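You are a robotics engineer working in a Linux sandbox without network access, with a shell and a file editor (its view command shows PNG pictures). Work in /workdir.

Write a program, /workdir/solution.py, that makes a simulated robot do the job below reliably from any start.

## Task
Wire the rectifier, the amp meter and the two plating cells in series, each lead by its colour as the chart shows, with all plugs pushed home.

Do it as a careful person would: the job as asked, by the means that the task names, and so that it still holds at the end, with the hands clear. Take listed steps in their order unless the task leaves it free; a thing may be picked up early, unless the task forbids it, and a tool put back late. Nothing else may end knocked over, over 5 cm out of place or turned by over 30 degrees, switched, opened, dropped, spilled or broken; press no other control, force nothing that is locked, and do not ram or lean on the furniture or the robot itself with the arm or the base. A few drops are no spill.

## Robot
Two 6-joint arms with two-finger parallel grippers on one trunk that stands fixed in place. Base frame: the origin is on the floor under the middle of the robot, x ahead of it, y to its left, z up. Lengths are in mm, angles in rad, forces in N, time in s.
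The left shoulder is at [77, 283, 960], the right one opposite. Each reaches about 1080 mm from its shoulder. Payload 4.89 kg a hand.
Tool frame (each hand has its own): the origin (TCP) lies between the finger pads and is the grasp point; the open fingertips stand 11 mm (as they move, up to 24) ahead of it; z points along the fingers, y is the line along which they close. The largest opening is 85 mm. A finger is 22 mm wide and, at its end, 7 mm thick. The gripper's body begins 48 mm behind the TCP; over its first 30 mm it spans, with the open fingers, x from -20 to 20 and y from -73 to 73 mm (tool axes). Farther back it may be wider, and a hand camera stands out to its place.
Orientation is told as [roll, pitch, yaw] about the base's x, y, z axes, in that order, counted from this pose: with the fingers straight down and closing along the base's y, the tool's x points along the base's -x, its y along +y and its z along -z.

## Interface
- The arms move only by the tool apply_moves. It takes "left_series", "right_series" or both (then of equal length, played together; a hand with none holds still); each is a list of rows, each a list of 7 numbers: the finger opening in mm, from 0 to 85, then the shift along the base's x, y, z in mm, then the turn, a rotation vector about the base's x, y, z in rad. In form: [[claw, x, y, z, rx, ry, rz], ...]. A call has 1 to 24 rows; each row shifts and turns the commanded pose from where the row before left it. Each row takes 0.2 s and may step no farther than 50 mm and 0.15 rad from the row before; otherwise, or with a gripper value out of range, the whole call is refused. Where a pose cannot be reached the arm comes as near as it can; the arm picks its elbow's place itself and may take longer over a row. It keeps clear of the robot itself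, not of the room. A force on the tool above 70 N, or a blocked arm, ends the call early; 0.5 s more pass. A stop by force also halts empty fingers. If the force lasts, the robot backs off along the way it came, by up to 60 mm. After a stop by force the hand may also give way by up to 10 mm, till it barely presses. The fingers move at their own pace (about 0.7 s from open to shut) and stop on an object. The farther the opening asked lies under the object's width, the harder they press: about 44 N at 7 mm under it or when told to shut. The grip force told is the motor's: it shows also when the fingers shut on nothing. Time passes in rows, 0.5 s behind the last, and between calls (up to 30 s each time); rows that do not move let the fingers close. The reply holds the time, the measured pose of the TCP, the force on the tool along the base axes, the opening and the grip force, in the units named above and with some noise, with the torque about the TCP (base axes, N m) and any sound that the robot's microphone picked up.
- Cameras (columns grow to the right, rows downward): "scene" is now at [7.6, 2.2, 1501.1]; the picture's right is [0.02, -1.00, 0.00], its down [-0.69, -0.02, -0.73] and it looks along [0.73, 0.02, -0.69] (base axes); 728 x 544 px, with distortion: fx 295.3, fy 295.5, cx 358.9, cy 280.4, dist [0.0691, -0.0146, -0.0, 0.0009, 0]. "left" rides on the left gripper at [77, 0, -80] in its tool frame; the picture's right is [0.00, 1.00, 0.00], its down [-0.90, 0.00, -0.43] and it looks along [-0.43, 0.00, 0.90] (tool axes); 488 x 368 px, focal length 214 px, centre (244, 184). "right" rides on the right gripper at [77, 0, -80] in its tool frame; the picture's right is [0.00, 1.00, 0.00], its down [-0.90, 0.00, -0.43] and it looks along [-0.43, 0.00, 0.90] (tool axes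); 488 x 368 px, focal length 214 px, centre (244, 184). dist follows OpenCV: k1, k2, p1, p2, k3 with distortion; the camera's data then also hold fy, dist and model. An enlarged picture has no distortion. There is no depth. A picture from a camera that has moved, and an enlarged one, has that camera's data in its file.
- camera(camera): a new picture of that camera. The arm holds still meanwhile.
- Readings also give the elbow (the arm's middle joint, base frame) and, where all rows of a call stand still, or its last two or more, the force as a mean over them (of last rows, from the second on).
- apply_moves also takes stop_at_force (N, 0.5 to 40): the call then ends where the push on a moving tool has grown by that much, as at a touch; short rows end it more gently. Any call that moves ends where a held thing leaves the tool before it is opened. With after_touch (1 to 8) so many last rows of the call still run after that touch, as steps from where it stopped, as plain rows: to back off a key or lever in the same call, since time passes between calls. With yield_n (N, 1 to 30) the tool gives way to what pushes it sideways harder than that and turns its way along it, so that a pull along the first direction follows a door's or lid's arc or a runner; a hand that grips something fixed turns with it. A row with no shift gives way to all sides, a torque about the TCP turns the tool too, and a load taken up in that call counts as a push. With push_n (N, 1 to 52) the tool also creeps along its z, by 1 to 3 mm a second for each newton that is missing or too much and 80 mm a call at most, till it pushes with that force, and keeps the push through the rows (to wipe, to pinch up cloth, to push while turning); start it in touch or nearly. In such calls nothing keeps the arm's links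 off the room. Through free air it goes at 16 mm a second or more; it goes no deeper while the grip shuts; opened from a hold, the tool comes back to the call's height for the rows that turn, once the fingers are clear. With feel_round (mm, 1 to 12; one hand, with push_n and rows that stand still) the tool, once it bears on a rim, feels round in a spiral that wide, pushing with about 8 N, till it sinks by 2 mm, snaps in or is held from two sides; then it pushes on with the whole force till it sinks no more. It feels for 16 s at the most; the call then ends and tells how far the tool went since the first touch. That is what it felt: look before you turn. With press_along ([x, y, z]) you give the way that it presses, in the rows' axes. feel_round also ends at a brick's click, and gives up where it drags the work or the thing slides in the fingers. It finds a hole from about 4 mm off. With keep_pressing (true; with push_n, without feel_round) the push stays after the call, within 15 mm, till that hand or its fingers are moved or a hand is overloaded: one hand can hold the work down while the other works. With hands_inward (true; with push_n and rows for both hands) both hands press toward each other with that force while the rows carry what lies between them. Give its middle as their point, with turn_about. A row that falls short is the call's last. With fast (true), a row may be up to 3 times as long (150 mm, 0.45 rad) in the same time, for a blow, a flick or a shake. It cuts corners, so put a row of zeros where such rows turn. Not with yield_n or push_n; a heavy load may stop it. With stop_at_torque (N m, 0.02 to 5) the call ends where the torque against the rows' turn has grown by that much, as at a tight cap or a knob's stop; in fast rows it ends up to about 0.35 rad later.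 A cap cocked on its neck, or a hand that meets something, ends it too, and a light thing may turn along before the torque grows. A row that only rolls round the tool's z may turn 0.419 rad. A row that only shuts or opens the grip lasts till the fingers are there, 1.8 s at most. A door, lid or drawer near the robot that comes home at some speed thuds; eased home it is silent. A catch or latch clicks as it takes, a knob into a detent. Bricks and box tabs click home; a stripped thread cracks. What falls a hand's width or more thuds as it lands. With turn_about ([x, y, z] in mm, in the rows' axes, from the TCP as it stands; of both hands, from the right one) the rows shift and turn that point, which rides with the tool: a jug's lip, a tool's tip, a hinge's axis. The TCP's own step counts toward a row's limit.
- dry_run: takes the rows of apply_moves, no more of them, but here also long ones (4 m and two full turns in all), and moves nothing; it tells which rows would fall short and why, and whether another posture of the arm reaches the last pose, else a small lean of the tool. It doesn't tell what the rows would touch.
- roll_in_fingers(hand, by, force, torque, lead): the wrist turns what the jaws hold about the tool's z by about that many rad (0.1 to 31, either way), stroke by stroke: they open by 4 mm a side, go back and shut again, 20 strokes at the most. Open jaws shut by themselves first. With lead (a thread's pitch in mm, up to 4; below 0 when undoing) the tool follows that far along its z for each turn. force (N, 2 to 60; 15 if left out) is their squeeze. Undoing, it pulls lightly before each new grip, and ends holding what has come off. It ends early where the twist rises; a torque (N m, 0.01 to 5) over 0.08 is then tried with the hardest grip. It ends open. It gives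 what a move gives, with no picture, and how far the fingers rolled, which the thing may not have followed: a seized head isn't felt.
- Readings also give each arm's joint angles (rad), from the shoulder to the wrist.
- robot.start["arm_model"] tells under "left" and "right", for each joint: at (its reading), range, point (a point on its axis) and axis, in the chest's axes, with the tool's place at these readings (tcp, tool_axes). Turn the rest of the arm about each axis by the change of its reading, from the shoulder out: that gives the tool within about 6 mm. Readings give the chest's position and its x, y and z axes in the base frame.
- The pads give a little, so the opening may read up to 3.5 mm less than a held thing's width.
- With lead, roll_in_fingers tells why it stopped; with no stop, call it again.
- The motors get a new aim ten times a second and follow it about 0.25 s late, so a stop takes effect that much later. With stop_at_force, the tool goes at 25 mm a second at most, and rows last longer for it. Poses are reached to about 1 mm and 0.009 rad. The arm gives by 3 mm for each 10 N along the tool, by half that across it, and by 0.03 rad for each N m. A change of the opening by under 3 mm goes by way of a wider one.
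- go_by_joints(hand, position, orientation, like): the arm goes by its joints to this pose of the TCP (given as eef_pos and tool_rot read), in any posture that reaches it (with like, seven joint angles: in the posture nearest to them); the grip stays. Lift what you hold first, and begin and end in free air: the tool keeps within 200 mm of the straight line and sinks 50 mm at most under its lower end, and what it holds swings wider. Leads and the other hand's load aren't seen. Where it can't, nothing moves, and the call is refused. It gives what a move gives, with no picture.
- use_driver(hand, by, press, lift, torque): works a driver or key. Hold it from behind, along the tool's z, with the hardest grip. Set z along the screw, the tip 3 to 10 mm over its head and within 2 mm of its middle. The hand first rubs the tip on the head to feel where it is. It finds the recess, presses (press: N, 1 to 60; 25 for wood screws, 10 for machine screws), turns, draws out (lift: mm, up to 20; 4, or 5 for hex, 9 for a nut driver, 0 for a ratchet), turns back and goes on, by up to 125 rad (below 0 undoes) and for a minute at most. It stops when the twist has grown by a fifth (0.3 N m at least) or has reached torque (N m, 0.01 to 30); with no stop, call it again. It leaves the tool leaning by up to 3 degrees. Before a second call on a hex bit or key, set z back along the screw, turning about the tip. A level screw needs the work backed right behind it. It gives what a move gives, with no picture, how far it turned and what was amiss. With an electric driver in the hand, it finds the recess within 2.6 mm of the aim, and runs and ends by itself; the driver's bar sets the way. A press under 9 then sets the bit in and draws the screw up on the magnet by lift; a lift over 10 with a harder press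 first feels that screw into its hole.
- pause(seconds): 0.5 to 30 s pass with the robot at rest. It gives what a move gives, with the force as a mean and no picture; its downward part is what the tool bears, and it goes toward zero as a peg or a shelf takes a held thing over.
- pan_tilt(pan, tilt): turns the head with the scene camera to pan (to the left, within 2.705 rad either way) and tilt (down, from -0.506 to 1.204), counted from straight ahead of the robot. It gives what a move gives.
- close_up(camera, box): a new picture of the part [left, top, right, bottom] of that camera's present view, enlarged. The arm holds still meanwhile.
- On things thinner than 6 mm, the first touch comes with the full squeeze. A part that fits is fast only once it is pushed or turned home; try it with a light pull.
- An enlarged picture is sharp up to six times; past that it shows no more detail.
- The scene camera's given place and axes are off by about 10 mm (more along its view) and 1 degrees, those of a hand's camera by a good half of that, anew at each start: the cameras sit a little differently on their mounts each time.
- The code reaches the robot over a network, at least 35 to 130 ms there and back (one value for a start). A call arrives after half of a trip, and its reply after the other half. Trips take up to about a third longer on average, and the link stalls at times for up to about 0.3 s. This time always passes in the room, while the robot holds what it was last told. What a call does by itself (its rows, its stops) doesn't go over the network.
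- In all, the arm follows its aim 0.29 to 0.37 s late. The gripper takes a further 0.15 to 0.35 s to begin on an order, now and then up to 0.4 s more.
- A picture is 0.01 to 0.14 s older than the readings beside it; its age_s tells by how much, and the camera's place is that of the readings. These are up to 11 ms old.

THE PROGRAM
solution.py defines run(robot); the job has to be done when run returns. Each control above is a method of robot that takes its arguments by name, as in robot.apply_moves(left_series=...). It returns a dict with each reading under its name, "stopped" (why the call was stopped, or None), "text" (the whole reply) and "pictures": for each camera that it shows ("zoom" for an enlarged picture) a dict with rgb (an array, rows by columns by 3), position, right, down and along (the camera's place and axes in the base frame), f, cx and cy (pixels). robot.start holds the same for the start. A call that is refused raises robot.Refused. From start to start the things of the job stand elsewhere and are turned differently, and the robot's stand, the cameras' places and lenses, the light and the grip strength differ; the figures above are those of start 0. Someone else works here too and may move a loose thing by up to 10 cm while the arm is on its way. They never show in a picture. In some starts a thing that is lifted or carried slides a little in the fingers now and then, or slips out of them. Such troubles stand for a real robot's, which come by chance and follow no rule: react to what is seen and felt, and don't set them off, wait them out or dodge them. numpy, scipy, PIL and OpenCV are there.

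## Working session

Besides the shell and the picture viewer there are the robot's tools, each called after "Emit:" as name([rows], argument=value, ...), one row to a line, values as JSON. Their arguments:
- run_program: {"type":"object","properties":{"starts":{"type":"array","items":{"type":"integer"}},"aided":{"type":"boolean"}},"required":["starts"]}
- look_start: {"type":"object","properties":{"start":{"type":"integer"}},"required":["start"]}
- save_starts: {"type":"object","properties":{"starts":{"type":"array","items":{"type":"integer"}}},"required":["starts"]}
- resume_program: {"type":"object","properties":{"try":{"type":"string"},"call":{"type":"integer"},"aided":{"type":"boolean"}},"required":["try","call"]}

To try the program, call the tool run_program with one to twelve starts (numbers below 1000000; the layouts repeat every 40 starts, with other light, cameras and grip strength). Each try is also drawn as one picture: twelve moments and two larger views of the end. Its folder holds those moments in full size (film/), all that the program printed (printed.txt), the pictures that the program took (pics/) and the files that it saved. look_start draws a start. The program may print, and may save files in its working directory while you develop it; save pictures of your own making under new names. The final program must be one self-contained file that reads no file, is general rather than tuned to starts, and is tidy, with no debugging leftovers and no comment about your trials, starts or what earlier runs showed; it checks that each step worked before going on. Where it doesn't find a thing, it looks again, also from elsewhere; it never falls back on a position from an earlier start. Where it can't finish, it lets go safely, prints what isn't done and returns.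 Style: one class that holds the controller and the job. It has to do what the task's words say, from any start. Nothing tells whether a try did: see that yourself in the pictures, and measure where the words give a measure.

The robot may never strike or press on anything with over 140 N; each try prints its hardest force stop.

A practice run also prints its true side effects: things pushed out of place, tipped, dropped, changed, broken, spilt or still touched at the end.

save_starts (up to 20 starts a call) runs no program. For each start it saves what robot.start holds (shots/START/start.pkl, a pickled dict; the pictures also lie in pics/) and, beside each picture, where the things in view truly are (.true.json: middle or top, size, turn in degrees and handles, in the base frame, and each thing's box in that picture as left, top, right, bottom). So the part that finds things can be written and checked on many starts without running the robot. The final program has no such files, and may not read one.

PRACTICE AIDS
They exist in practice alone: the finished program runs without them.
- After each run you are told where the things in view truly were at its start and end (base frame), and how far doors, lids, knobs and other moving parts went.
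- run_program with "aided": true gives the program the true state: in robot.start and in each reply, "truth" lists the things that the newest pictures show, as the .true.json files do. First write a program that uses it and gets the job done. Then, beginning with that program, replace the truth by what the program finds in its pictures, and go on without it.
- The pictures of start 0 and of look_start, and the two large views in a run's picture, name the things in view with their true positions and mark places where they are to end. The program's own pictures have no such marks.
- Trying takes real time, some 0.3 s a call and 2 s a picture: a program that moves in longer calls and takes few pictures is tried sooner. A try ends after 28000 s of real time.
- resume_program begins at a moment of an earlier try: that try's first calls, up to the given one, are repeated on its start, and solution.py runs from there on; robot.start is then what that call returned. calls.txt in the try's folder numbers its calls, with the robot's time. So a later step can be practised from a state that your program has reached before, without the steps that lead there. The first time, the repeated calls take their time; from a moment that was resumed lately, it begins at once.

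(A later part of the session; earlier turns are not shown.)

```bash
cd /workdir && sed -n 1,420p dev/core.py
```

```text
"""Wire the rectifier, the amp meter and the two plating cells in series.

Lengths are in mm, angles in rad, forces in N.  A "view" is a picture with its
camera's data; a plug's pose is the middle of its body and its axes (the columns
are: along the pin, to the left, up).
"""
import cv2
import numpy as np
from scipy.optimize import least_squares
from scipy.spatial.transform import Rotation

UP = np.array([0.0, 0.0, 1.0])
LEFT, RIGHT = 1, -1

# The chart: the two sockets, as (box, side of its face), that each lead joins.
CHART = {
    "red": (("rectifier", RIGHT), ("amp meter", LEFT)),         # PLUS - IN
    "yellow": (("amp meter", RIGHT), ("copper cell", LEFT)),    # OUT - ANODE
    "blue": (("copper cell", RIGHT), ("nickel cell", LEFT)),    # CATHODE - ANODE
    "black": (("rectifier", LEFT), ("nickel cell", RIGHT)),     # MINUS - CATHODE
}
# Each box: width, height, side of its red socket, tint of its face (log R/G, log B/G).
BOXES = {
    "rectifier": (160, 118, RIGHT, (-0.01, -0.01)),
    "amp meter": (120, 108, LEFT, (0.04, -0.15)),
    "copper cell": (135, 123, LEFT, (-0.31, 0.21)),
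    "nickel cell": (135, 123, LEFT, (-0.33, -0.17)),
}
BOX_DEPTH = 100
BENCH_HEIGHT = 740.0            # nominal; measured before any grasp
SOCKET_HEIGHT = 45.5            # over the bench
SOCKET_OFFSET = 32.0            # from the middle of the face
SOCKET_RADIUS = 11.0

PLUG_HALF = 6.0                 # half the width of the square body
PLUG_FRONT = 14.0               # from the middle of the body to its ends
PLUG_TIP = 31.0                 # from the middle of the body to the tip of the pin
PLUG_DIAGONAL = 16.9

GRASP_TILT = 0.35               # the hand leans back from the boxes by this much
GRASP_REACH = np.array([8.5, 0.0, -21.9])   # from the TCP to the plug: ahead, left, up
TOOL_DOWN = np.diag([-1.0, 1.0, -1.0])
PARK = {"left": (540, 430, 1050), "right": (540, -430, 1050)}


# ---------------------------------------------------------------- geometry

def ahead(yaw):
    return np.array([np.cos(yaw), np.sin(yaw), 0.0])


def beside(yaw):
    return np.array([-np.sin(yaw), np.cos(yaw), 0.0])


def wrap(angle):
    return (angle + np.pi) % (2 * np.pi) - np.pi


def turned(vector):
    return Rotation.from_rotvec(vector).as_matrix()


def tool_axes(yaw, tilt, roll=0.0):
    """Axes of a hand that faces `yaw`, its fingers leaning ahead by `tilt`."""
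    return Rotation.from_euler("xyz", [roll, -tilt, yaw]).as_matrix() @ TOOL_DOWN


def tool_angles(axes):
    roll, pitch, yaw = Rotation.from_matrix(axes @ TOOL_DOWN).as_euler("xyz")
    return np.array([yaw, -pitch, roll])


def socket_place(face, side):
    return face["middle"] + side * SOCKET_OFFSET * beside(face["yaw"])


# ---------------------------------------------------------------- pictures

def make_view(picture, mount):
    """The picture with its camera's pose corrected by `mount` (shift and turn)."""
    axes = np.array([picture["right"], picture["down"], picture["along"]], float)
    return {"picture": picture, "eye": picture["position"] + mount[:3] @ axes,
            "axes": turned(mount[3:]).T @ axes, "f": picture["f"],
            "centre": np.array([picture["cx"], picture["cy"]]), "layers": {}}


def project(view, points):
    local = (points - view["eye"]) @ view["axes"].T
    return local[..., :2] / np.maximum(local[..., 2:], 1.0) * view["f"] + view["centre"]


def pixel_size(view, point):
    return float((point - view["eye"]) @ view["axes"][2]) / view["f"]


def layer(view, name):
    """A picture that is high where the named colour is; made of logs, so that
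    its steps depend neither on the exposure nor on the colour cast."""
    layers = view["layers"]
    if not layers:
        rgb = cv2.GaussianBlur(view["picture"]["rgb"].astype(np.float32), (0, 0), 0.6)
        red, green, blue = cv2.split(np.log(rgb + 10))
        top = np.maximum(np.maximum(red, green), blue)
        chroma = top - np.minimum(np.minimum(red, green), blue)
        layers.update(red=np.maximum(red - green, 0), yellow=np.maximum(green - blue, 0),
                      blue=np.maximum(blue - green, 0) * 1.4,
                      black=-top - np.maximum(chroma - 0.25, 0),
                      brass=(red + green) / 2 - blue, socket=-green,
                      warm=red - green, cool=blue - green)
    return layers[name]


def sample(view, name, points):
    """The layer's values at these points in space; NaN outside the picture."""
    pixels = (project(view, points) - 0.5).astype(np.float32).reshape(-1, 2)
    count = len(pixels)
    grid = np.resize(pixels, (count // 1024 + 1, 1024, 2))
    values = cv2.remap(layer(view, name), grid, None, cv2.INTER_LINEAR,
                       borderMode=cv2.BORDER_CONSTANT, borderValue=float("nan"))
    return values.ravel()[:count].reshape(points.shape[:-1])


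def contrast(view, name, points, normals, gap):
    """From -1 to 1: how clearly the layer falls outward across these edge points."""
    fall = sample(view, name, points - gap * normals) - sample(view, name, points + gap * normals)
    return np.tanh(np.nan_to_num(fall) / 0.3)


def edge_offsets(view, name, points, normals, reach):
    """How far along its normal the steepest fall lies from each point, and its weight."""
    size = pixel_size(view, points.mean(0))
    offsets = np.linspace(-reach, reach, 2 * int(np.clip(2 * reach / size, 4, 30)) + 1)
    line = points[:, None] + offsets[:, None] * normals[:, None]
    gap = max(0.8 * size, 0.2) * normals[:, None]
    fall = np.nan_to_num(sample(view, name, line - gap) - sample(view, name, line + gap))
    rows = np.arange(len(points))
    best = (fall * (1 - 0.4 * (offsets / reach) ** 2)).argmax(1)
    inner = np.clip(best, 1, len(offsets) - 2)
    before, at, after = (fall[rows, inner + k] for k in (-1, 0, 1))
    fine = np.clip((before - after) / np.minimum(2 * (before - 2 * at + after), -1e-6), -1, 1)
    weights = np.clip(at / 0.25, 0, 1) * (best == inner)
    return offsets[inner] + fine * (offsets[1] - offsets[0]), weights


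def robust_step(jacobian, offsets, weights, noise, prior, spread):
    """The change that best explains the offsets, ignoring those that do not agree."""
    step = np.zeros(jacobian.shape[1])
    for scale in (8, 4, 2, 1.5, 1.5):
        trust = weights / (1 + ((offsets - jacobian @ step) / (scale * noise)) ** 2) / noise ** 2
        step = np.linalg.solve(jacobian.T * trust @ jacobian + np.diag(1 / spread ** 2),
                               jacobian.T @ (trust * offsets) + prior / spread ** 2)
    return step


def level_grid(low, high, z, step):
    xs, ys = np.arange(low[0], high[0], step), np.arange(low[1], high[1], step)
    return np.stack(np.broadcast_arrays(xs[:, None], ys[None, :], z), -1).astype(np.float32)


def peaks(score, size, least, count):
    """Indices of the highest local maxima of a map, the highest first."""
    score = score.astype(np.float32)
    tops = np.argwhere((score >= cv2.dilate(score, np.ones((size, size)))) & (score > least))
    found = []
    for top in sorted(tops, key=lambda index: -score[tuple(index)]):
        if all(np.abs(top - other).max() > size // 2 for other in found):
            found.append(top)
        if len(found) == count:
            break
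    return [tuple(top) for top in found]


# ---------------------------------------------------------------- sockets

def spokes(yaw, count, start=0.0, end=2 * np.pi):
    """Directions in a face that looks against `yaw`."""
    angles = start + (end - start) * (np.arange(count) + 0.5) / count
    return np.cos(angles)[:, None] * beside(yaw) + np.sin(angles)[:, None] * UP


def fit_disc(view, centre, yaw):
    """Refine a socket's disc.  Gives its middle, kept at its height, and the share of its
    upper rim that fits (a plug hides the lower one)."""
    normals = spokes(yaw, 48)
    jacobian = np.column_stack([normals @ beside(yaw), normals[:, 2], np.ones(len(normals))])
    noise = max(0.25 * pixel_size(view, centre), 0.12)
    middle, radius = centre.astype(float), SOCKET_RADIUS
    for reach in (3.5, 2.0, 1.2):
        offsets, weights = edge_offsets(view, "socket", middle + radius * normals, normals, reach)
        step = robust_step(jacobian, offsets, weights, noise,
                           np.array([0, 0, SOCKET_RADIUS - radius]), np.array([5, 5, 0.1]))
        middle = middle + step[0] * beside(yaw) + step[1] * UP
        radius += step[2]
    fits = weights * (np.abs(offsets - jacobian @ step) < 2 * noise + 0.15)
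    quality = float(0.8 * fits[:24].mean() + 0.2 * fits[24:].mean())
    ray = middle - view["eye"]
    return view["eye"] + ray * (centre[2] - view["eye"][2]) / ray[2], quality


def find_faces(view, low, high, z, slack):
    """Box faces in an area: a red and a black disc side by side at height z."""
    grid = level_grid(low, high, z, 2.5)
    score = np.zeros(grid.shape[:2], np.float32)
    for normal in spokes(0.0, 16).astype(np.float32):
        score += contrast(view, "socket", grid + SOCKET_RADIUS * normal, normal, 2.8) / 16
    discs = []
    for index in peaks(score, 7, 0.42, 40):
        middle, quality = fit_disc(view, grid[index], 0.0)
        if quality > 0.3:
            discs.append(middle)
    faces = []
    for left in discs:
        for right in discs:
            span = left - right
            if span[1] > 40 and abs(np.linalg.norm(span) - 2 * SOCKET_OFFSET) < slack + 4:
                faces.append(fit_face(view, left, right))
    return [face for face in faces
            if face["quality"] > 0.6 and face["red_side"] and face["misfit"] < slack]


def fit_face(view, left, right):
    for _ in range(2):
        yaw = np.arctan2(right[0] - left[0], left[1] - right[1])
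        (left, left_fit), (right, right_fit) = (fit_disc(view, p, yaw) for p in (left, right))
    yaw = np.arctan2(right[0] - left[0], left[1] - right[1])
    middle = (left + right) / 2
    plain = middle + np.linspace(-15, 15, 7)[:, None] * beside(yaw)
    tint = np.array([np.median(sample(view, name, plain)) for name in ("warm", "cool")])
    rim = 8.7 * spokes(yaw, 9, 0.3, np.pi - 0.3)
    redness = [np.median(sample(view, "warm", disc + rim)) for disc in (left, right)]
    red_side = int(np.sign(redness[0] - redness[1])) if abs(redness[0] - redness[1]) > 0.25 else 0
    return {"middle": middle, "yaw": yaw, "quality": min(left_fit, right_fit), "tint": tint,
            "red_side": red_side, "pixels": project(view, np.array([left, right])),
            "misfit": abs(np.linalg.norm(left - right) - 2 * SOCKET_OFFSET)}


def name_faces(faces, known):
    """Tell the boxes apart by their sockets and tints, and by where they last stood."""
    costs = []
    for number, face in enumerate(faces):
        for name, (_, _, red_side, tint) in BOXES.items():
            cost = np.linalg.norm(face["tint"] - tint)
            if face["red_side"] != red_side or not cost < 0.36:
                continue
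            if name in known:
                moved = np.linalg.norm(face["middle"] - known[name]["middle"])
                if moved > 135:
                    continue
                cost += moved / 300
            costs.append((cost - face["quality"] / 2, name, number))
    named, taken = {}, set()
    for _, name, number in sorted(costs):
        if name not in named and number not in taken:
            named[name] = faces[number]
            taken.add(number)
    return named


def fit_mount(sightings, faces):
    """A camera's error on its mount, from sockets seen in several pictures.

    Gives the mount, the faces as they fit best, and the misfit of each sighting.
    """
    names = sorted({name for _, name, _ in sightings})
    spread = np.array([6, 6, 6, 0.012, 0.012, 0.012])

    def unpack(x):
        return {name: {"middle": np.array([x[7 + 3 * k], x[8 + 3 * k], x[6]]), "yaw": x[9 + 3 * k]}
                for k, name in enumerate(names)}

    def misfit(x):
        placed = unpack(x)
        return np.array([project(make_view(picture, x[:6]),
                                 np.array([socket_place(placed[name], side) for side in (LEFT, RIGHT)]))
                         - pixels for picture, name, pixels in sightings]).reshape(-1, 4)

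    start = np.concatenate([np.zeros(6), [faces[names[0]]["middle"][2]]]
                           + [[*faces[name]["middle"][:2], faces[name]["yaw"]] for name in names])
    fit = least_squares(lambda x: np.append(misfit(x), 0.2 * x[:6] / spread), start,
                        loss="soft_l1", f_scale=0.3, x_scale="jac")
    return fit.x[:6], unpack(fit.x), np.abs(misfit(fit.x)).max(1)


# ---------------------------------------------------------------- plugs

def turned_part(*rings):
    """Corner points of a round part, from (place along the plug, radius) pairs."""
    return np.vstack([x * ahead(0) + radius * spokes(0.0, 16) for x, radius in rings])


def rounded_body(radius):
    signs = np.array([[x, y, z] for x in (-1, 0, 1) for y in (-1, 0, 1) for z in (-1, 0, 1)
                      if x or y or z], float)
    ball = radius * signs / np.linalg.norm(signs, axis=1, keepdims=True)
    corners = signs[np.all(signs != 0, 1)] * (np.array([PLUG_FRONT, PLUG_HALF, PLUG_HALF]) - radius)
    return np.vstack([corner + ball[np.all(ball * corner >= 0, 1)] for corner in corners])


PLUG_PARTS = {
    "body": rounded_body(1.3),
    "sleeve": turned_part((-PLUG_FRONT, 4.3), (-23.8, 2.9)),
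    "cable": turned_part((-23.0, 2.2), (-34.0, 2.2)),
    "pin": turned_part((PLUG_FRONT, 2.0), (PLUG_TIP - 2, 2.0), (PLUG_TIP - 0.6, 1.4), (PLUG_TIP, 0.3)),
}


def plug_axes(yaw, pitch=0.0, roll=0.0):
    return Rotation.from_euler("xyz", [roll, -pitch, yaw]).as_matrix()


def plug_angles(axes):
    """Yaw, pitch (pin up) and roll; the square body repeats every quarter turn."""
    roll, pitch, yaw = Rotation.from_matrix(axes).as_euler("xyz")
    return yaw, -pitch, wrap(4 * roll) / 4


def resting_height(roll):
    return (PLUG_HALF - 1) * (abs(np.cos(roll)) + abs(np.sin(roll))) + 1


def outline(view, centre, axes, spacing):
    """Points on a plug's silhouette, their outward normals, and whether each is on the pin."""
    rims = {}
    for part, corners in PLUG_PARTS.items():
        points = centre + corners @ axes.T
        pixels = project(view, points).astype(np.float32)
        order = cv2.convexHull(pixels, returnPoints=False).ravel()
        rims[part] = points[order], pixels[order]
    size = pixel_size(view, centre)
    found = []
    for part in ("body", "sleeve", "pin"):
        points, pixels = rims[part]
        spans = np.roll(points, -1, 0) - points
        ends = np.cumsum(np.linalg.norm(np.roll(pixels, -1, 0) - pixels, axis=1)) * size
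        starts = np.append(0, ends[:-1])
        marks = np.arange(spacing / 2, ends[-1], spacing)
        edge = np.searchsorted(ends, marks)
        along = points[edge] + spans[edge] * ((marks - starts[edge]) / (ends - starts)[edge])[:, None]
        normals = np.cross(spans[edge], along - view["eye"])
        normals /= np.linalg.norm(normals, axis=1, keepdims=True)
        normals *= np.sign(np.sum(normals * (along - points.mean(0)), 1))[:, None]
        outside = project(view, along + 0.7 * normals)
        free = np.all([beyond(rims[other][1], outside) for other in rims if other != part], 0)
        found.append((along[free], normals[free], np.full(free.sum(), part == "pin")))
    return tuple(np.concatenate(column) for column in zip(*found))


def beyond(hull, pixels):
    """Which of the pixels lie outside a convex outline (as cv2.convexHull orders it)."""
    spans = np.roll(hull, -1, 0) - hull
    to = pixels[..., None, :] - hull
    return (spans[:, 0] * to[..., 1] - spans[:, 1] * to[..., 0]).min(-1) < 0


def plug_score(view, colour, points, normals, on_pin, gap):
    """From 0 to 1: how well an outline (or each of a stack of them) lies on a plug."""
    score = 0.8 * contrast(view, colour, points[..., ~on_pin, :], normals[~on_pin], gap).mean(-1)
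    if on_pin.any():
        score += 0.2 * contrast(view, "brass", points[..., on_pin, :], normals[on_pin], gap).mean(-1)
    return score


def fit_plug(views, colour, centre, axes, expect, reaches, keep=None):
    """Refine a plug's pose on its outline in the views.

    `expect(centre, axes)` gives six directions of change (shift and turn, as columns),
    how far along each the likely pose lies, and how firmly.  `keep` picks outline points.
    Gives the pose and the shares of the body's and the pin's outline that fit.
    """
    for reach in reaches:
        rows = []
        for view in views:
            size = pixel_size(view, centre)
            points, normals, on_pin = outline(view, centre, axes, max(size, 0.4))
            used = np.ones(len(points), bool) if keep is None else keep(points, normals, on_pin)
            for name, part in ((colour, used & ~on_pin), ("brass", used & on_pin)):
                if part.any():
                    at, out = points[part], normals[part]
                    offsets, weights = edge_offsets(view, name, at, out, max(reach, 2 * size))
                    noise = np.full(len(at), 0.25 * size + 0.1)
                    rows.append((np.hstack([out, np.cross(at - centre, out)]), offsets, weights,
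                                 noise, on_pin[part]))
        if not rows:
            return centre, axes, (0.0, 0.0)
        jacobian, offsets, weights, noise, on_pin = (np.concatenate(part) for part in zip(*rows))
        ways, prior, spread = expect(centre, axes)
        step = ways @ robust_step(jacobian @ ways, offsets, weights / 5, noise, prior, spread)
        centre, axes = centre + step[:3], turned(step[3:]) @ axes
    fits = weights * (np.abs(offsets - jacobian @ step) < 2 * noise + 0.1)
    return centre, axes, tuple(float(fits[part].sum() / max(part.sum(), 1)) for part in (~on_pin, on_pin))


def both_ways(axes):
    return np.kron(np.eye(2), axes)


def lying_on(bench, give):
    """What to expect of a plug on the bench; `give` lets it ride up on a cable."""
    def expect(centre, axes):
        yaw, pitch, roll = plug_angles(axes)
        prior = [0, 0, bench + resting_height(roll) - centre[2], 0, pitch, 0]
        return (both_ways(plug_axes(yaw)), np.array(prior),
                np.array([10, 10, give, 0.15, give / 20, 0.5]))
    return expect


def find_plugs(view, colour, low, high, bench, covers, count):
    """Plugs of one colour lying in an area, the clearest first; `covers` are outlines to skip."""
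    grid = level_grid(low, high, bench + PLUG_HALF, 1.5)
    flat = sample(view, colour, grid)
    if np.isnan(flat).all():
        return []
    flat = np.nan_to_num(flat, nan=np.nanmedian(flat))
    core = cv2.erode(flat, cv2.getStructuringElement(cv2.MORPH_ELLIPSE, (5, 5)))
    ground = cv2.morphologyEx(flat, cv2.MORPH_OPEN, np.ones((19, 19)))
    lump = cv2.GaussianBlur(np.maximum(core - ground, 0), (0, 0), 2.5)
    spots = [grid[index].astype(float) for index in peaks(lump, 17, 0.12, 60)]
    spots = [spot for spot in spots if all(beyond(cover, project(view, spot)) for cover in covers)]
    plugs = []
```

```bash
cd /workdir && sed -n 420,640p dev/core.py
```

```text
    plugs = []
    for spot in spots[:count]:
        plug = settle_plug(view, colour, spot, bench)
        if plug["score"] > 0.45:
            plugs.append(plug)
    plugs.sort(key=lambda plug: -plug["score"])
    return [plug for k, plug in enumerate(plugs)
            if all(np.linalg.norm(plug["centre"] - other["centre"]) > 11 for other in plugs[:k])]


def settle_plug(view, colour, spot, bench):
    """The plug pose that best explains a lump of its colour."""
    shifts = level_grid((-8, -8), (8.1, 8.1), 0, 2.0).reshape(-1, 3)
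    guesses = []
    for yaw in np.arange(-np.pi, np.pi, np.pi / 15):
        points, normals, on_pin = outline(view, spot, plug_axes(yaw), 2.2)
        scores = plug_score(view, colour, points + shifts[:, None], normals, on_pin, 2.2)
        guesses.append((scores.max(), yaw, spot + shifts[scores.argmax()]))
    best = max(guesses, key=lambda guess: guess[0])
    rival = max((guess for guess in guesses if abs(wrap(guess[1] - best[1])) > 1.2),
                key=lambda guess: guess[0])
    plugs = []
    for (_, yaw, start), roll in ((best, 0.0), (best, np.pi / 4), (rival, 0.0)):
        centre, axes, _ = fit_plug([view], colour, start, plug_axes(yaw, 0, roll),
                                   lying_on(bench, 0.3), (3.5, 2.5, 1.5))
        gap = max(1.2 * pixel_size(view, centre), 1.0)
        sleeve, pin = (sample(view, colour, centre + np.linspace(*span, 5)[:, None] * axes[:, 0]).mean()
                       for span in ((-18, -24), (23, 29)))
        score = (0.8 * plug_score(view, colour, *outline(view, centre, axes, 1.0), gap)
                 + 0.2 * np.tanh(np.nan_to_num(sleeve - pin) / 0.3))
        plugs.append({"colour": colour, "centre": centre, "axes": axes, "score": float(score)})
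    return max(plugs, key=lambda plug: plug["score"])


def fit_held(view, colour, tool, opening):
    """The pose of the plug between the fingers of a hand at `tool`, and how well it fits."""
    place, hand = tool
    fingers = [cv2.convexHull(project(view, place + np.array(
        [[x, side * y, z] for x in (-11, 11) for y in (opening / 2, 20) for z in (-14, 24)])
        @ hand.T).astype(np.float32))[:, 0] for side in (LEFT, RIGHT)]

    def clear_of_fingers(points, normals, _):
        outside = project(view, points + 0.6 * normals)
        return beyond(fingers[0], outside) & beyond(fingers[1], outside)

    def between_pads(centre, axes):
        ways = np.column_stack([axes[:, 0], hand[:, 1], np.cross(axes[:, 0], hand[:, 1])])
        prior = [0, (place - centre) @ hand[:, 1], 0, 0, 0, -axes[:, 0] @ hand[:, 1]]
        return both_ways(ways), np.array(prior), np.array([10, 1.0, 10, 0.1, 0.3, 0.03])

    level = hand @ tool_axes(0, GRASP_TILT).T
    shifts = np.array([[x, 0, z] for x in np.arange(-10, 10.1, 1) for z in np.arange(-7, 7.1, 1)]) @ level.T
    usual = place + level @ GRASP_REACH
    roll = np.pi / 4 - np.arccos(np.clip(opening / PLUG_DIAGONAL, 0, 1))
    guesses = []
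    for pitch in np.arange(-0.42, 0.43, 0.07):
        for turn in (roll, -roll) if opening > 2 * PLUG_HALF + 0.6 else (0.0,):
            axes = level @ plug_axes(0, pitch, turn)
            points, normals, on_pin = outline(view, usual, axes, 0.8)
            used = clear_of_fingers(points, normals, on_pin)
            scores = plug_score(view, colour, points[used] + shifts[:, None], normals[used], on_pin[used], 0.8)
            guesses.append((scores.max(), usual + shifts[scores.argmax()], axes))
    fits = [fit_plug([view], colour, centre, axes, between_pads, (1.5, 1.0, 0.7, 0.5), clear_of_fingers)
            for _, centre, axes in sorted(guesses, key=lambda guess: -guess[0])[:4]]
    return max(fits, key=lambda fit: fit[2][0] + 0.4 * fit[2][1])


def box_corners(name, face, bench):
    width, height = BOXES[name][:2]
    foot = np.array([*face["middle"][:2], bench])
    return np.array([foot + x * ahead(face["yaw"]) + y * beside(face["yaw"]) + z * UP
                     for x in (0, BOX_DEPTH) for y in (-width / 2, width / 2) for z in (0, height)])


def box_covers(view, faces, bench):
    """The outlines of the boxes in a view, with room for plugs in their sockets."""
    covers = []
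    for name, face in faces.items():
        plugs = [socket_place(face, side) + 8 * side * beside(face["yaw"]) - 32 * ahead(face["yaw"])
                 for side in (LEFT, RIGHT)]
        pixels = project(view, np.vstack([box_corners(name, face, bench), plugs]))
        covers.append(cv2.convexHull(pixels.astype(np.float32))[:, 0])
    return covers


# ---------------------------------------------------------------- the job

class Trouble(Exception):
    """A step did not work out; the job looks afresh and tries again."""


class Wiring:
    """The controller and the job."""

    def __init__(self, robot):
        self.robot = robot
        self.state = dict(robot.start)
        self.opening = {"left": 85.0, "right": 85.0}
        self.mounts = {camera: np.zeros(6) for camera in ("scene", "left", "right")}
        self.lenses = dict(robot.start["pictures"])
        self.bench = BENCH_HEIGHT
        self.faces = {}

    # ------------------------------------------------------------ moving

    def call(self, control, **arguments):
        reply = getattr(self.robot, control)(**arguments)
        self.state.update(reply)
        return reply

    def pose(self, hand):
        axes = Rotation.from_euler("xyz", self.state[hand + "_tool_rot"]).as_matrix() @ TOOL_DOWN
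        return np.array(self.state[hand + "_eef_pos"], float), axes

    def rows_to(self, hand, place, axes, stride):
        """Rows for a straight move; the hand turns by way of facing ahead, never round the back."""
        here, now = self.pose(hand)
        first, last = tool_angles(now), tool_angles(axes)
        count = max(1, int(np.ceil(max(np.linalg.norm(place - here) / stride,
                                       np.abs(last - first).sum() / 0.14))))
        steps = [tool_axes(*angles) for angles in np.linspace(first, last, count + 1)]
        return [[self.opening[hand], *((place - here) / count).tolist(),
                 *Rotation.from_matrix(after @ before.T).as_rotvec().tolist()]
                for before, after in zip(steps, steps[1:])]

    def move(self, hand, place, axes=None, guard=None, stride=40):
        """Go to a pose and settle; False if stopped or short.  `guard` is the force to stop at."""
        place = np.array(place, float)
        rows = self.rows_to(hand, place, self.pose(hand)[1] if axes is None else axes, stride)
        rows.append([self.opening[hand]] + [0.0] * 6)
        options = {"stop_at_force": guard} if guard else {}
        for first in range(0, len(rows), 24):
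            if self.call("apply_moves", **{hand + "_series": rows[first:first + 24]},
                         **options)["stopped"]:
                return False
        return np.linalg.norm(self.pose(hand)[0] - place) < 5

    def grip(self, hand, opening):
        self.opening[hand] = float(opening)
        self.call("apply_moves", **{hand + "_series": [[self.opening[hand]] + [0.0] * 6]})

    def rise(self, hand):
        """Take the hand straight up till it is clear of the boxes."""
        here = self.pose(hand)[0]
        if here[2] < self.bench + 165:
            self.move(hand, [here[0], here[1], self.bench + 175])

    def park(self, hand):
        if np.linalg.norm(self.pose(hand)[0] - PARK[hand]) > 10:
            self.rise(hand)
            self.move(hand, PARK[hand], tool_axes(0, 0), stride=48)

    # ------------------------------------------------------------ looking

    def look(self, camera, box=None):
        if box is None:
            picture = self.call("camera", camera=camera)["pictures"][camera]
        else:
            picture = self.call("close_up", camera=camera, box=box)["pictures"]["zoom"]
        return make_view(picture, self.mounts[camera])

    def overview(self, low, high):
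        """An enlarged picture of this part of the bench from the head."""
        lens = self.lenses["scene"]
        corners = np.array([[x, y, z] for x in (low[0], high[0]) for y in (low[1], high[1])
                            for z in (self.bench, self.bench + 80)], float)
        pixels = project(make_view(lens, self.mounts["scene"]), corners)
        size = lens["rgb"].shape[1::-1]
        box = np.clip([pixels.min(0) - 4, pixels.max(0) + 4], 0, size)
        return self.look("scene", [int(value) for value in box.ravel()])

    def turn_head(self, pan, tilt):
        self.call("pan_tilt", pan=pan, tilt=tilt)
        self.call("pause", seconds=0.5)
        self.lenses["scene"] = self.look("scene")["picture"]

    def see_faces(self, view, low, high, slack=2.5):
        return name_faces(find_faces(view, low, high, self.bench + SOCKET_HEIGHT, slack), self.faces)

    def find_boxes(self):
        """Find the four boxes from the head."""
        for pan, tilt in ((0.0, 0.72), (0.25, 0.62), (-0.25, 0.62), (0.0, 0.55)):
            self.turn_head(pan, tilt)
            middle = 850 * ahead(pan)
            for reach in ((230, 520), (330, 750)):
                low, high = middle[:2] - reach, middle[:2] + reach
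                self.faces.update(self.see_faces(self.overview(low, high), low, high, 5))
                if len(self.faces) == len(BOXES):
                    return
        raise Trouble("not found: " + ", ".join(name for name in BOXES if name not in self.faces))

    def calibrate(self, hand, names):
        """Measure how the hand's camera sits, and the bench's height, on these boxes' sockets."""
        for _ in range(3):
            sightings = []
            for back, height, yaw, tilt in ((130, 200, 0, 0.55), (115, 180, 0.6, 0.65),
                                            (55, 190, 0, 0.2), (115, 180, -0.6, 0.65),
                                            (130, 160, 0, 0.9)):
                middle = np.mean([self.faces[name]["middle"] for name in names], 0)
                place = middle - back * ahead(yaw) + (height - SOCKET_HEIGHT) * UP
                self.move(hand, place, tool_axes(yaw, tilt))
                view = self.look(hand)
                seen = self.see_faces(view, middle[:2] - (130, 260), middle[:2] + (130, 260), 8)
                sightings += [(view["picture"], name, face["pixels"]) for name, face in seen.items()]
                self.faces.update(seen)
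            if len(sightings) < 6:
                continue
            mount, faces, misfit = fit_mount(sightings, self.faces)
            good = [sighting for sighting, off in zip(sightings, misfit) if off < 1.0]
            if len(good) >= max(6, 0.75 * len(sightings)) and len({id(s[0]) for s in good}) >= 4:
                self.mounts[hand], faces, _ = fit_mount(good, faces)
                self.faces.update(faces)
                return next(iter(faces.values()))["middle"][2] - SOCKET_HEIGHT
        raise Trouble("the %s hand's camera could not be calibrated" % hand)
```

```bash
cd /workdir && for f in log_tail t_collect lib show e_plugs e_held; do echo "--- $f"; cat dev/$f.py; done; ls /workdir /workdir/runs/008_start1 | head -40
```

```text
--- log_tail

# ---- dev logging
import pickle
np.set_printoptions(precision=2,suppress=True,linewidth=200)
LOG=[]
class Dev(Wiring):
    tag=''
    def look(s,camera,box=None):
        v=Wiring.look(s,camera,box)
        import inspect
        fn=[f.function for f in inspect.stack()[1:4]]
        LOG.append(dict(tag=s.tag or (fn[0] if fn[0]!='overview' else fn[1]),cam=camera,box=box,pic=v['picture'],mount=s.mounts[camera].copy(),bench=s.bench,faces={k:dict(middle=f['middle'],yaw=f['yaw']) for k,f in s.faces.items()},st={k:x for k,x in s.state.items() if k not in('pictures','arm_model','text')}))
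        return v
def save():
    for e in LOG:
        p=dict(e['pic']); p['png']=cv2.imencode('.png',p.pop('rgb'))[1]; e['pic']=p
    pickle.dump(LOG,open('log.pkl','wb'))
--- t_collect
def run(robot):
    w=Dev(robot)
    try:
        for h in PARK: w.park(h)
        w.find_boxes()
        print({k:(f['middle'],round(np.degrees(f['yaw']),1),round(f['quality'],2),f['tint']) for k,f in w.faces.items()})
        zs=[]
        for h,n in (('left',('rectifier','amp meter')),('right',('copper cell','nickel cell'))):
            zs.append(w.calibrate(h,n)); print(h,zs[-1],w.mounts[h][:3],np.degrees(w.mounts[h][3:])); w.park(h)
        w.bench=np.mean(zs)
        m=np.array([f['middle'] for f in w.faces.values()])
        w.tag='plugs'; w.overview((m[:,0].min()-330,m[:,1].min()-200),(m[:,0].max()+20,m[:,1].max()+200))
        tr=[t for t in w.state['truth'] if 'plug' in t['name']]
        rng=np.random.default_rng(int(m[0,0]*100))
        for h in PARK:
            ts=[t for t in tr if (t['centre'][1]>0)==(h=='left')]
            ts=[t for t in ts if 'black' in t['name']]+[ts[i] for i in rng.permutation(len(ts)) if 'black' not in ts[i]['name']][:1]
            for t in ts:
                a=np.radians(t['yaw']+90); c=np.array(t['centre'])-2.5*ahead(a)
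                w.opening[h]=28.
                dx=rng.uniform(-3,3); dt=rng.uniform(-.17,.17); T=.35+dt
                G=c-(8.5+dx)*ahead(a)+(1.6+24*np.cos(T)+11*np.sin(T)-6+rng.uniform(0,2.5))*UP
                w.move(h,[G[0],G[1],915],tool_axes(a,.35))
                w.move(h,G+70*UP); w.tag='pre1'; w.look(h)
                w.move(h,G+25*UP,tool_axes(a,T)); w.tag='pre2'; w.look(h)
                w.move(h,G,guard=6); w.grip(h,0)
                col=t['name'].split()[0]
                name,side=min(CHART[col],key=lambda s:abs(socket_place(w.faces[s[0]],s[1])[1]-c[1])); f=w.faces[name]
                ok=w.move(h,G+60*UP-15*ahead(0),stride=20)
                ok&=w.move(h,f['middle']-89.5*ahead(f['yaw'])+77*UP,tool_axes(f['yaw'],.35),stride=20); w.tag='stage'; w.look(h)
                ok&=w.move(h,f['middle']-74.5*ahead(f['yaw'])+41*UP,stride=20); w.tag='held '+col; w.look(h,[194,175,294,275])
                print(col,ok,w.state[h+'_finger_gap'],w.state['stopped'])
                w.move(h,G+60*UP-15*ahead(0),tool_axes(a,T),stride=20); w.move(h,G+2*UP,stride=20); w.grip(h,28); w.rise(h)
            w.park(h)
        w.tag='plugs2'; w.overview((m[:,0].min()-330,m[:,1].min()-200),(m[:,0].max()+20,m[:,1].max()+200))
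    finally: save()
--- lib
import pickle,cv2,numpy as np,sys,glob
sys.path.insert(0,'/workdir/dev')
from core import *
np.set_printoptions(precision=2,suppress=True,linewidth=200)
def load(run):
    log=pickle.load(open(run+'/log.pkl','rb'))
    for e in log:
        if 'png' in e['pic']: e['pic']['rgb']=cv2.imdecode(e['pic'].pop('png'),1)
    return log
def view(e): return make_view(e['pic'],e.get('mount',np.zeros(6)))
def sheet(ims,nc,sc=1,out='/workdir/dev/g.png',size=(488,368)):
    W,H=int(size[0]*sc),int(size[1]*sc); o=[]
    for im,t in ims:
        k=min(W/im.shape[1],H/im.shape[0]); im=cv2.resize(im[...,::-1],None,fx=k,fy=k,interpolation=cv2.INTER_CUBIC if k>1 else cv2.INTER_AREA)
        c=np.zeros((H,W,3),np.uint8); c[:im.shape[0],:im.shape[1]]=im[:H,:W]; cv2.putText(c,str(t),(4,14),0,.5,(255,0,255),1); o.append(c)
    while len(o)%nc: o.append(o[0]*0)
    cv2.imwrite(out,np.vstack([np.hstack(o[k:k+nc]) for k in range(0,len(o),nc)]))
def tool(e):
    h=e['cam']; return np.array(e['st'][h+'_eef_pos']),Rotation.from_euler('xyz',e['st'][h+'_tool_rot']).as_matrix()@TOOL_DOWN
def draw(v,c,A,K=1,crop=None,im=None):
    im=cv2.resize(v['picture']['rgb'],None,fx=K,fy=K,interpolation=cv2.INTER_CUBIC) if im is None else im
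    for p in project(v,outline(v,c,A,max(.6,2*pixel_size(v,c)/K))[0]): cv2.circle(im,tuple(((p*K-.5)*16).astype(int)),10,(0,255,0),-1,cv2.LINE_AA,4)
    if crop:
        m=(project(v,c)*K).astype(int); im=cv2.getRectSubPix(im,(crop,crop),tuple(map(float,m)))
    return im
def tplug(e,col,near):
    ts=[t for t in e['st']['truth'] if t['name']==col+' plug']
    if not ts: return None
    t=min(ts,key=lambda t:np.linalg.norm(np.array(t['centre'])-near)); A=plug_axes(np.radians(t['yaw']+90),np.radians(t['tilt']-90))
    return np.array(t['centre'])-2.5*A[:,0],A
--- show
from lib import *
run=sys.argv[1]; nc=int(sys.argv[2]); sc=float(sys.argv[3]); tags=sys.argv[4].split(','); a,b=(map(int,sys.argv[5].split(':')) if len(sys.argv)>5 else (0,999))
log=load(run)
sheet([(e['pic']['rgb'],f"{i} {e['tag']}") for i,e in enumerate(log) if e['tag'].split(' ')[0] in tags or str(i) in tags or tags==['all']][a:b],nc,sc)
--- e_plugs
from lib import *
import time
def tr(e,col): 
    return [(np.array(t['centre'])-2.5*ahead(np.radians(t['yaw']+90)),t['yaw']+90,t['tilt']) for t in e['st']['truth'] if t['name']==col+' plug']
for run in sys.argv[1:]:
    log=load(run)
    for i,e in enumerate(log):
        if e['tag'] not in('plugs','plugs2'): continue
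        v=view(e); m=np.array([f['middle'] for f in e['faces'].values()])
        lo,hi=(m[:,0].min()-330,m[:,1].min()-200),(m[:,0].max()+80,m[:,1].max()+200)
        fs=name_faces(find_faces(v,(lo[0]+250,lo[1]),hi,785.5,5),{})
        mount=least_squares(lambda x:np.append([project(make_view(e['pic'],x),np.array([socket_place(e['faces'][n],s) for s in(1,-1)]))-f['pixels'] for n,f in fs.items()],0.7*x/[8,8,8,.015,.015,.015]),np.zeros(6),x_scale='jac').x
        v=make_view(e['pic'],mount); t0=time.time(); out=[]
        for col in CHART:
            ps=find_plugs(v,col,lo,hi,740,box_covers(v,e['faces'],740),6); T=tr(e,col); o=[]
            for p in ps:
                d=[np.linalg.norm(p['centre']-t[0]) for t in T]; k=int(np.argmin(d)); y,_,r=np.degrees(plug_angles(p['axes']))
                o.append(f"{p['score']:.2f}:{d[k]:.0f}mm,{(y-T[k][1]+180)%360-180:.0f}d"+(f",r{r:.0f}" if abs(r)>15 else ''))
            out.append(col[:3]+' '+' '.join(o))
        print(run[-7:],e['tag'],round(v['f']),f'{time.time()-t0:.1f}s',' | '.join(out))
--- e_held
from lib import *
import time
ims=[]
for run in sys.argv[1:]:
    log=load(run)
    for i,e in enumerate(log):
        if not e['tag'].startswith('held'): continue
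        col=e['tag'].split()[1]; h=e['cam']; b={'left':741,'right':739.3}[h]
        o=f"{run[-7:]} {h[0]} {col:6s}"
        vs=[view(log[i-3]),view(log[i-2])]; p0=tool(log[i-2])[0]; T=tplug(log[i-2],col,p0)
        ps=find_plugs(vs[0],col,T[0]-60,T[0]+60,b,box_covers(vs[0],e['faces'],b),3)
        if ps:
            p=min(ps,key=lambda p:np.linalg.norm(p['centre']-T[0]))
            c,A,q=fit_plug(vs,col,p['centre'],p['axes'],lying_on(b,2),(3,2,1.2))
            o+=f" lie {p['score']:.2f} {p['centre']-T[0]} 2v {c-T[0]} {np.degrees(np.subtract(plug_angles(A),plug_angles(T[1]))).round()} {np.array(q)}"
        v=view(e); t0=time.time(); gap=e['st'][h+'_finger_gap']; c,A,q=fit_held(v,col,tool(e),gap); T=tplug(e,col,c)
        if T: o+=f" | held {gap} tip {c+31*A[:,0]-T[0]-31*T[1][:,0]} ang {np.degrees(plug_angles(A)).round(1)} true pitch {np.degrees(plug_angles(T[1])[1]):.0f} {np.array(q)} {time.time()-t0:.1f}s"
        print(o); ims.append((draw(v,c,A)[:,94:394],f'{run[-2:]} {i}'))
sheet(ims,8,.8,size=(300,368))
/workdir:
dev
pics
runs
shots
solution.py
start0

/workdir/runs/008_start1:
calls.txt
film
film.png
log.pkl
pics
printed.txt
solution.py
```

View /workdir/start0/pics/000_scene.png

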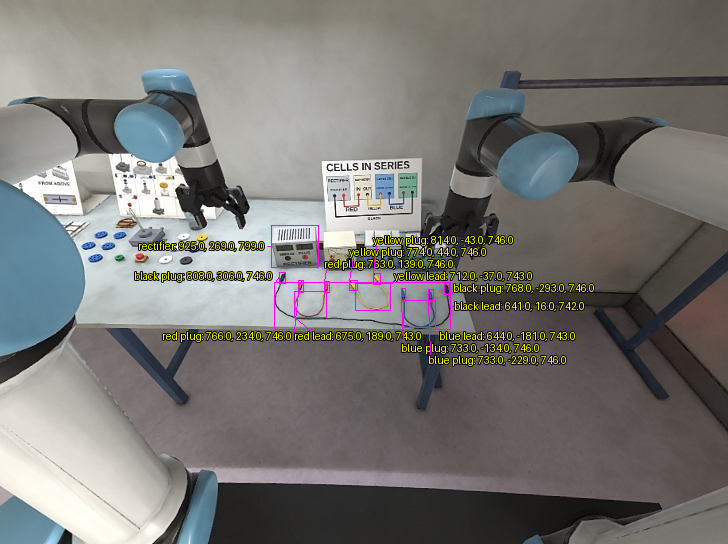

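```bash
cd /workdir/dev && python e_held.py ../runs/008_* 2>&1 | cut -c1-260
```

```text
_start1 l black  | held 12.0 tip [1.31 0.17 0.66] ang [ 3.8  7.5 -1.2] true pitch 8 [0.83 0.66] 0.1s
_start1 l red    lie 0.93 [0.9  0.55 0.96] 2v [ 4.11  0.72 -1.93] [ 0. -2. -1.] [0.84 0.73] | held 12.0 tip [ 3.57  1.4  -0.07] ang [ 4.5 -5.5 -1.1] true pitch -8 [0.98 0.14] 0.1s
_start1 r black  lie 0.93 [ 0.61  1.25 -0.76] 2v [ 2.66  1.06 -2.84] [ 1.  0. -0.] [0.93 0.7 ] | held 12.1 tip [ 0.65  1.96 -0.37] ang [-4.5  2.4 -3. ] true pitch 1 [0.88 0.34] 0.1s
_start1 r blue   lie 0.90 [-0.2   0.9  -0.64] 2v [ 1.29  1.34 -2.83] [-0.  0.  0.] [0.93 0.54] | held 11.9 tip [-0.79  1.82  0.38] ang [ 1.8  6.1 -3.1] true pitch 6 [0.95 0.75] 0.1s
start10 l black  lie 0.95 [ 0.79 -0.69  0.58] 2v [ 1.3  -0.64  0.19] [  0.   0. -26.] [0.97 0.73] | held 16.7 tip [ 4.7  -2.22  1.48] ang [ -2.4   7.4 -35.4] true pitch 2 [0.98 0.06] 0.1s
start10 l red    lie 0.95 [0.73 0.05 0.86] 2v [ 2.75 -0.82 -1.04] [ 0. -0. -0.] [0.93 0.63] | held 12.0 tip [2.48 0.18 1.15] ang [-1.5 -5.3 -0.6] true pitch -7 [0.95 0.12] 0.1s
start10 r black  lie 0.89 [ 0.51  0.82 -1.29] 2v [ 0.49  0.66 -1.67] [ -0.   2. -20.] [0.79 0.46] | held 16.9 tip [ 5.87 -3.52 -1.87] ang [-0.3 -3.1 41.1] true pitch -8 [0.97 0.11] 0.1s
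start10 r blue   lie 0.91 [ 0.    0.3  -0.62] 2v [ 1.17  1.33 -2.21] [ 0. -0.  1.] [0.91 0.5 ] | held 12.1 tip [ 1.35  1.2  -0.41] ang [ 1.5  3.6 -1.2] true pitch 3 [0.97 0.51] 0.1s
start13 l black  lie 0.94 [ 1.63 -1.02  0.25] 2v [ 2.82 -0.73 -0.88] [-0. -0. 25.] [0.9  0.55] | held 16.7 tip [ 1.82 -1.42  0.26] ang [-2.3  3.2 38.2] true pitch 2 [0.91 0.18] 0.1s
start13 l red    lie 0.95 [ 1.21 -0.66  0.91] 2v [ 4.2  -1.76 -2.51] [-1.  1.  0.] [0.93 0.72] | held 12.0 tip [ 3.41 -1.1   0.41] ang [-5.4  2.5 -0.7] true pitch -0 [0.93 0.25] 0.1s
start13 r black  lie 0.90 [ 0.55 -0.48 -1.37] 2v [ 0.55 -0.28 -0.96] [-0. -1. 21.] [0.95 0.76] | held 13.0 tip [  9.45 -15.93  -1.2 ] ang [ 5.9 -4.6  8. ] true pitch -7 [0.96 0.29] 0.1s
start13 r yellow lie 0.93 [-0.   -0.91 -0.79] 2v [ 3.16 -0.64 -4.32] [ 1. -0.  1.] [0.87 0.71] | held 11.9 tip [ 1.04  0.13 -1.34] ang [0.2 2.6 1.6] true pitch 2 [0.93 0.44] 0.1s
start17 l black  lie 0.94 [ 0.86 -0.54  0.91] 2v [ 3.04 -0.61 -0.91] [-0. -0.  0.] [0.91 0.34] | held 12.1 tip [ 5.22 -0.21  0.26] ang [ 0.6 -5.2 -0.4] true pitch -9 [0.91 0.07] 0.1s
start17 l yellow lie 0.95 [-0.37 -0.78  0.87] 2v [ 2.57 -0.79 -1.44] [-0. -1. -1.] [0.82 0.78] | held 12.1 tip [ 3.48 -0.01  0.79] ang [ 0.8 -1.  -0.2] true pitch -3 [0.96 0.26] 0.1s
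start17 r black  lie 0.91 [ 0.16  0.06 -0.68] 2v [ 3.04  0.1  -4.33] [0. 0. 1.] [0.94 0.74] | held 12.0 tip [ 0.2   0.05 -0.58] ang [0.1 5.5 0.4] true pitch 5 [0.94 0.72] 0.1s
start17 r blue   lie 0.88 [ 0.07 -0.09 -0.8 ] 2v [ 2.44  1.26 -4.2 ] [ 1. -0.  1.] [0.92 0.45] | held 11.8 tip [ 0.16  0.07 -1.3 ] ang [ 3.8  3.  -1. ] true pitch 3 [0.92 0.63] 0.1s
_start3 l black  lie 0.95 [ 0.08 -0.34  0.67] 2v [ 0.42 -0.28  0.43] [ -0.  -2. -10.] [0.95 0.57] | held 11.7 tip [32.67 30.56  0.08] ang [ 5.5 -5.1 -0.1] true pitch -8 [0.95 0.13] 0.1s
_start3 l red    lie 0.94 [ 0.02 -0.56  1.12] 2v [ 1.52 -1.02 -0.62] [-1. -2. -5.] [0.91 0.49] | held 11.9 tip [0.59 0.68 0.24] ang [ 4.8  1.  -0.8] true pitch 1 [0.94 0.33] 0.1s
_start3 r black  lie 0.89 [-0.3  -1.64 -1.55] 2v [ 0.98 -2.24 -2.8 ] [ 0. -1.  2.] [0.95 0.57] | held 12.0 tip [20.92 24.21 -0.58] ang [-3.8  3.8  2.1] true pitch 4 [0.79 0.55] 0.1s
_start3 r yellow lie 0.92 [ 0.24 -1.27 -0.78] 2v [ 3.15 -0.35 -4.14] [ 0. -2.  1.] [0.85 0.71] | held 12.1 tip [ 17.31  -1.79 -16.68] ang [ -2.9 -14.5  -2.7] true pitch 3 [0.83 1.  ] 0.1s
_start6 l black  lie 0.90 [ 1.59 -1.32  0.14] 2v [ 2.08 -1.26  0.07] [  0.  -2. -22.] [0.83 0.25] | held 16.7 tip [ 6.67  3.95 -0.05] ang [ 4.4 -4.  43.6] true pitch -9 [0.93 0.02] 0.2s
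_start6 l yellow lie 0.92 [ 0.52 -1.17  0.89] 2v [ 3.87 -1.71 -2.3 ] [ 0. -3. -2.] [0.81 0.66] | held 12.1 tip [ 14.28   0.07 -10.9 ] ang [  5.2 -16.2   0.9] true pitch -4 [0.75 0.75] 0.1s
_start6 r black  lie 0.90 [-0.08  0.05 -1.33] 2v [-0.24  0.23 -0.72] [ 0. -1. 20.] [0.95 0.54] | held 12.1 tip [ 24.63 -29.31   0.12] ang [-3.1 -4.6  0.6] true pitch -6 [0.98 0.4 ] 0.1s
_start6 r blue   lie 0.86 [-0.21 -0.63 -0.64] 2v [ 0.52 -0.91 -1.38] [ 1.  1. -1.] [0.97 0.15] | held 11.9 tip [ 0.4  -0.23 -0.73] ang [-2.2 -2.9  0.2] true pitch -4 [0.97 0.33] 0.1s
```

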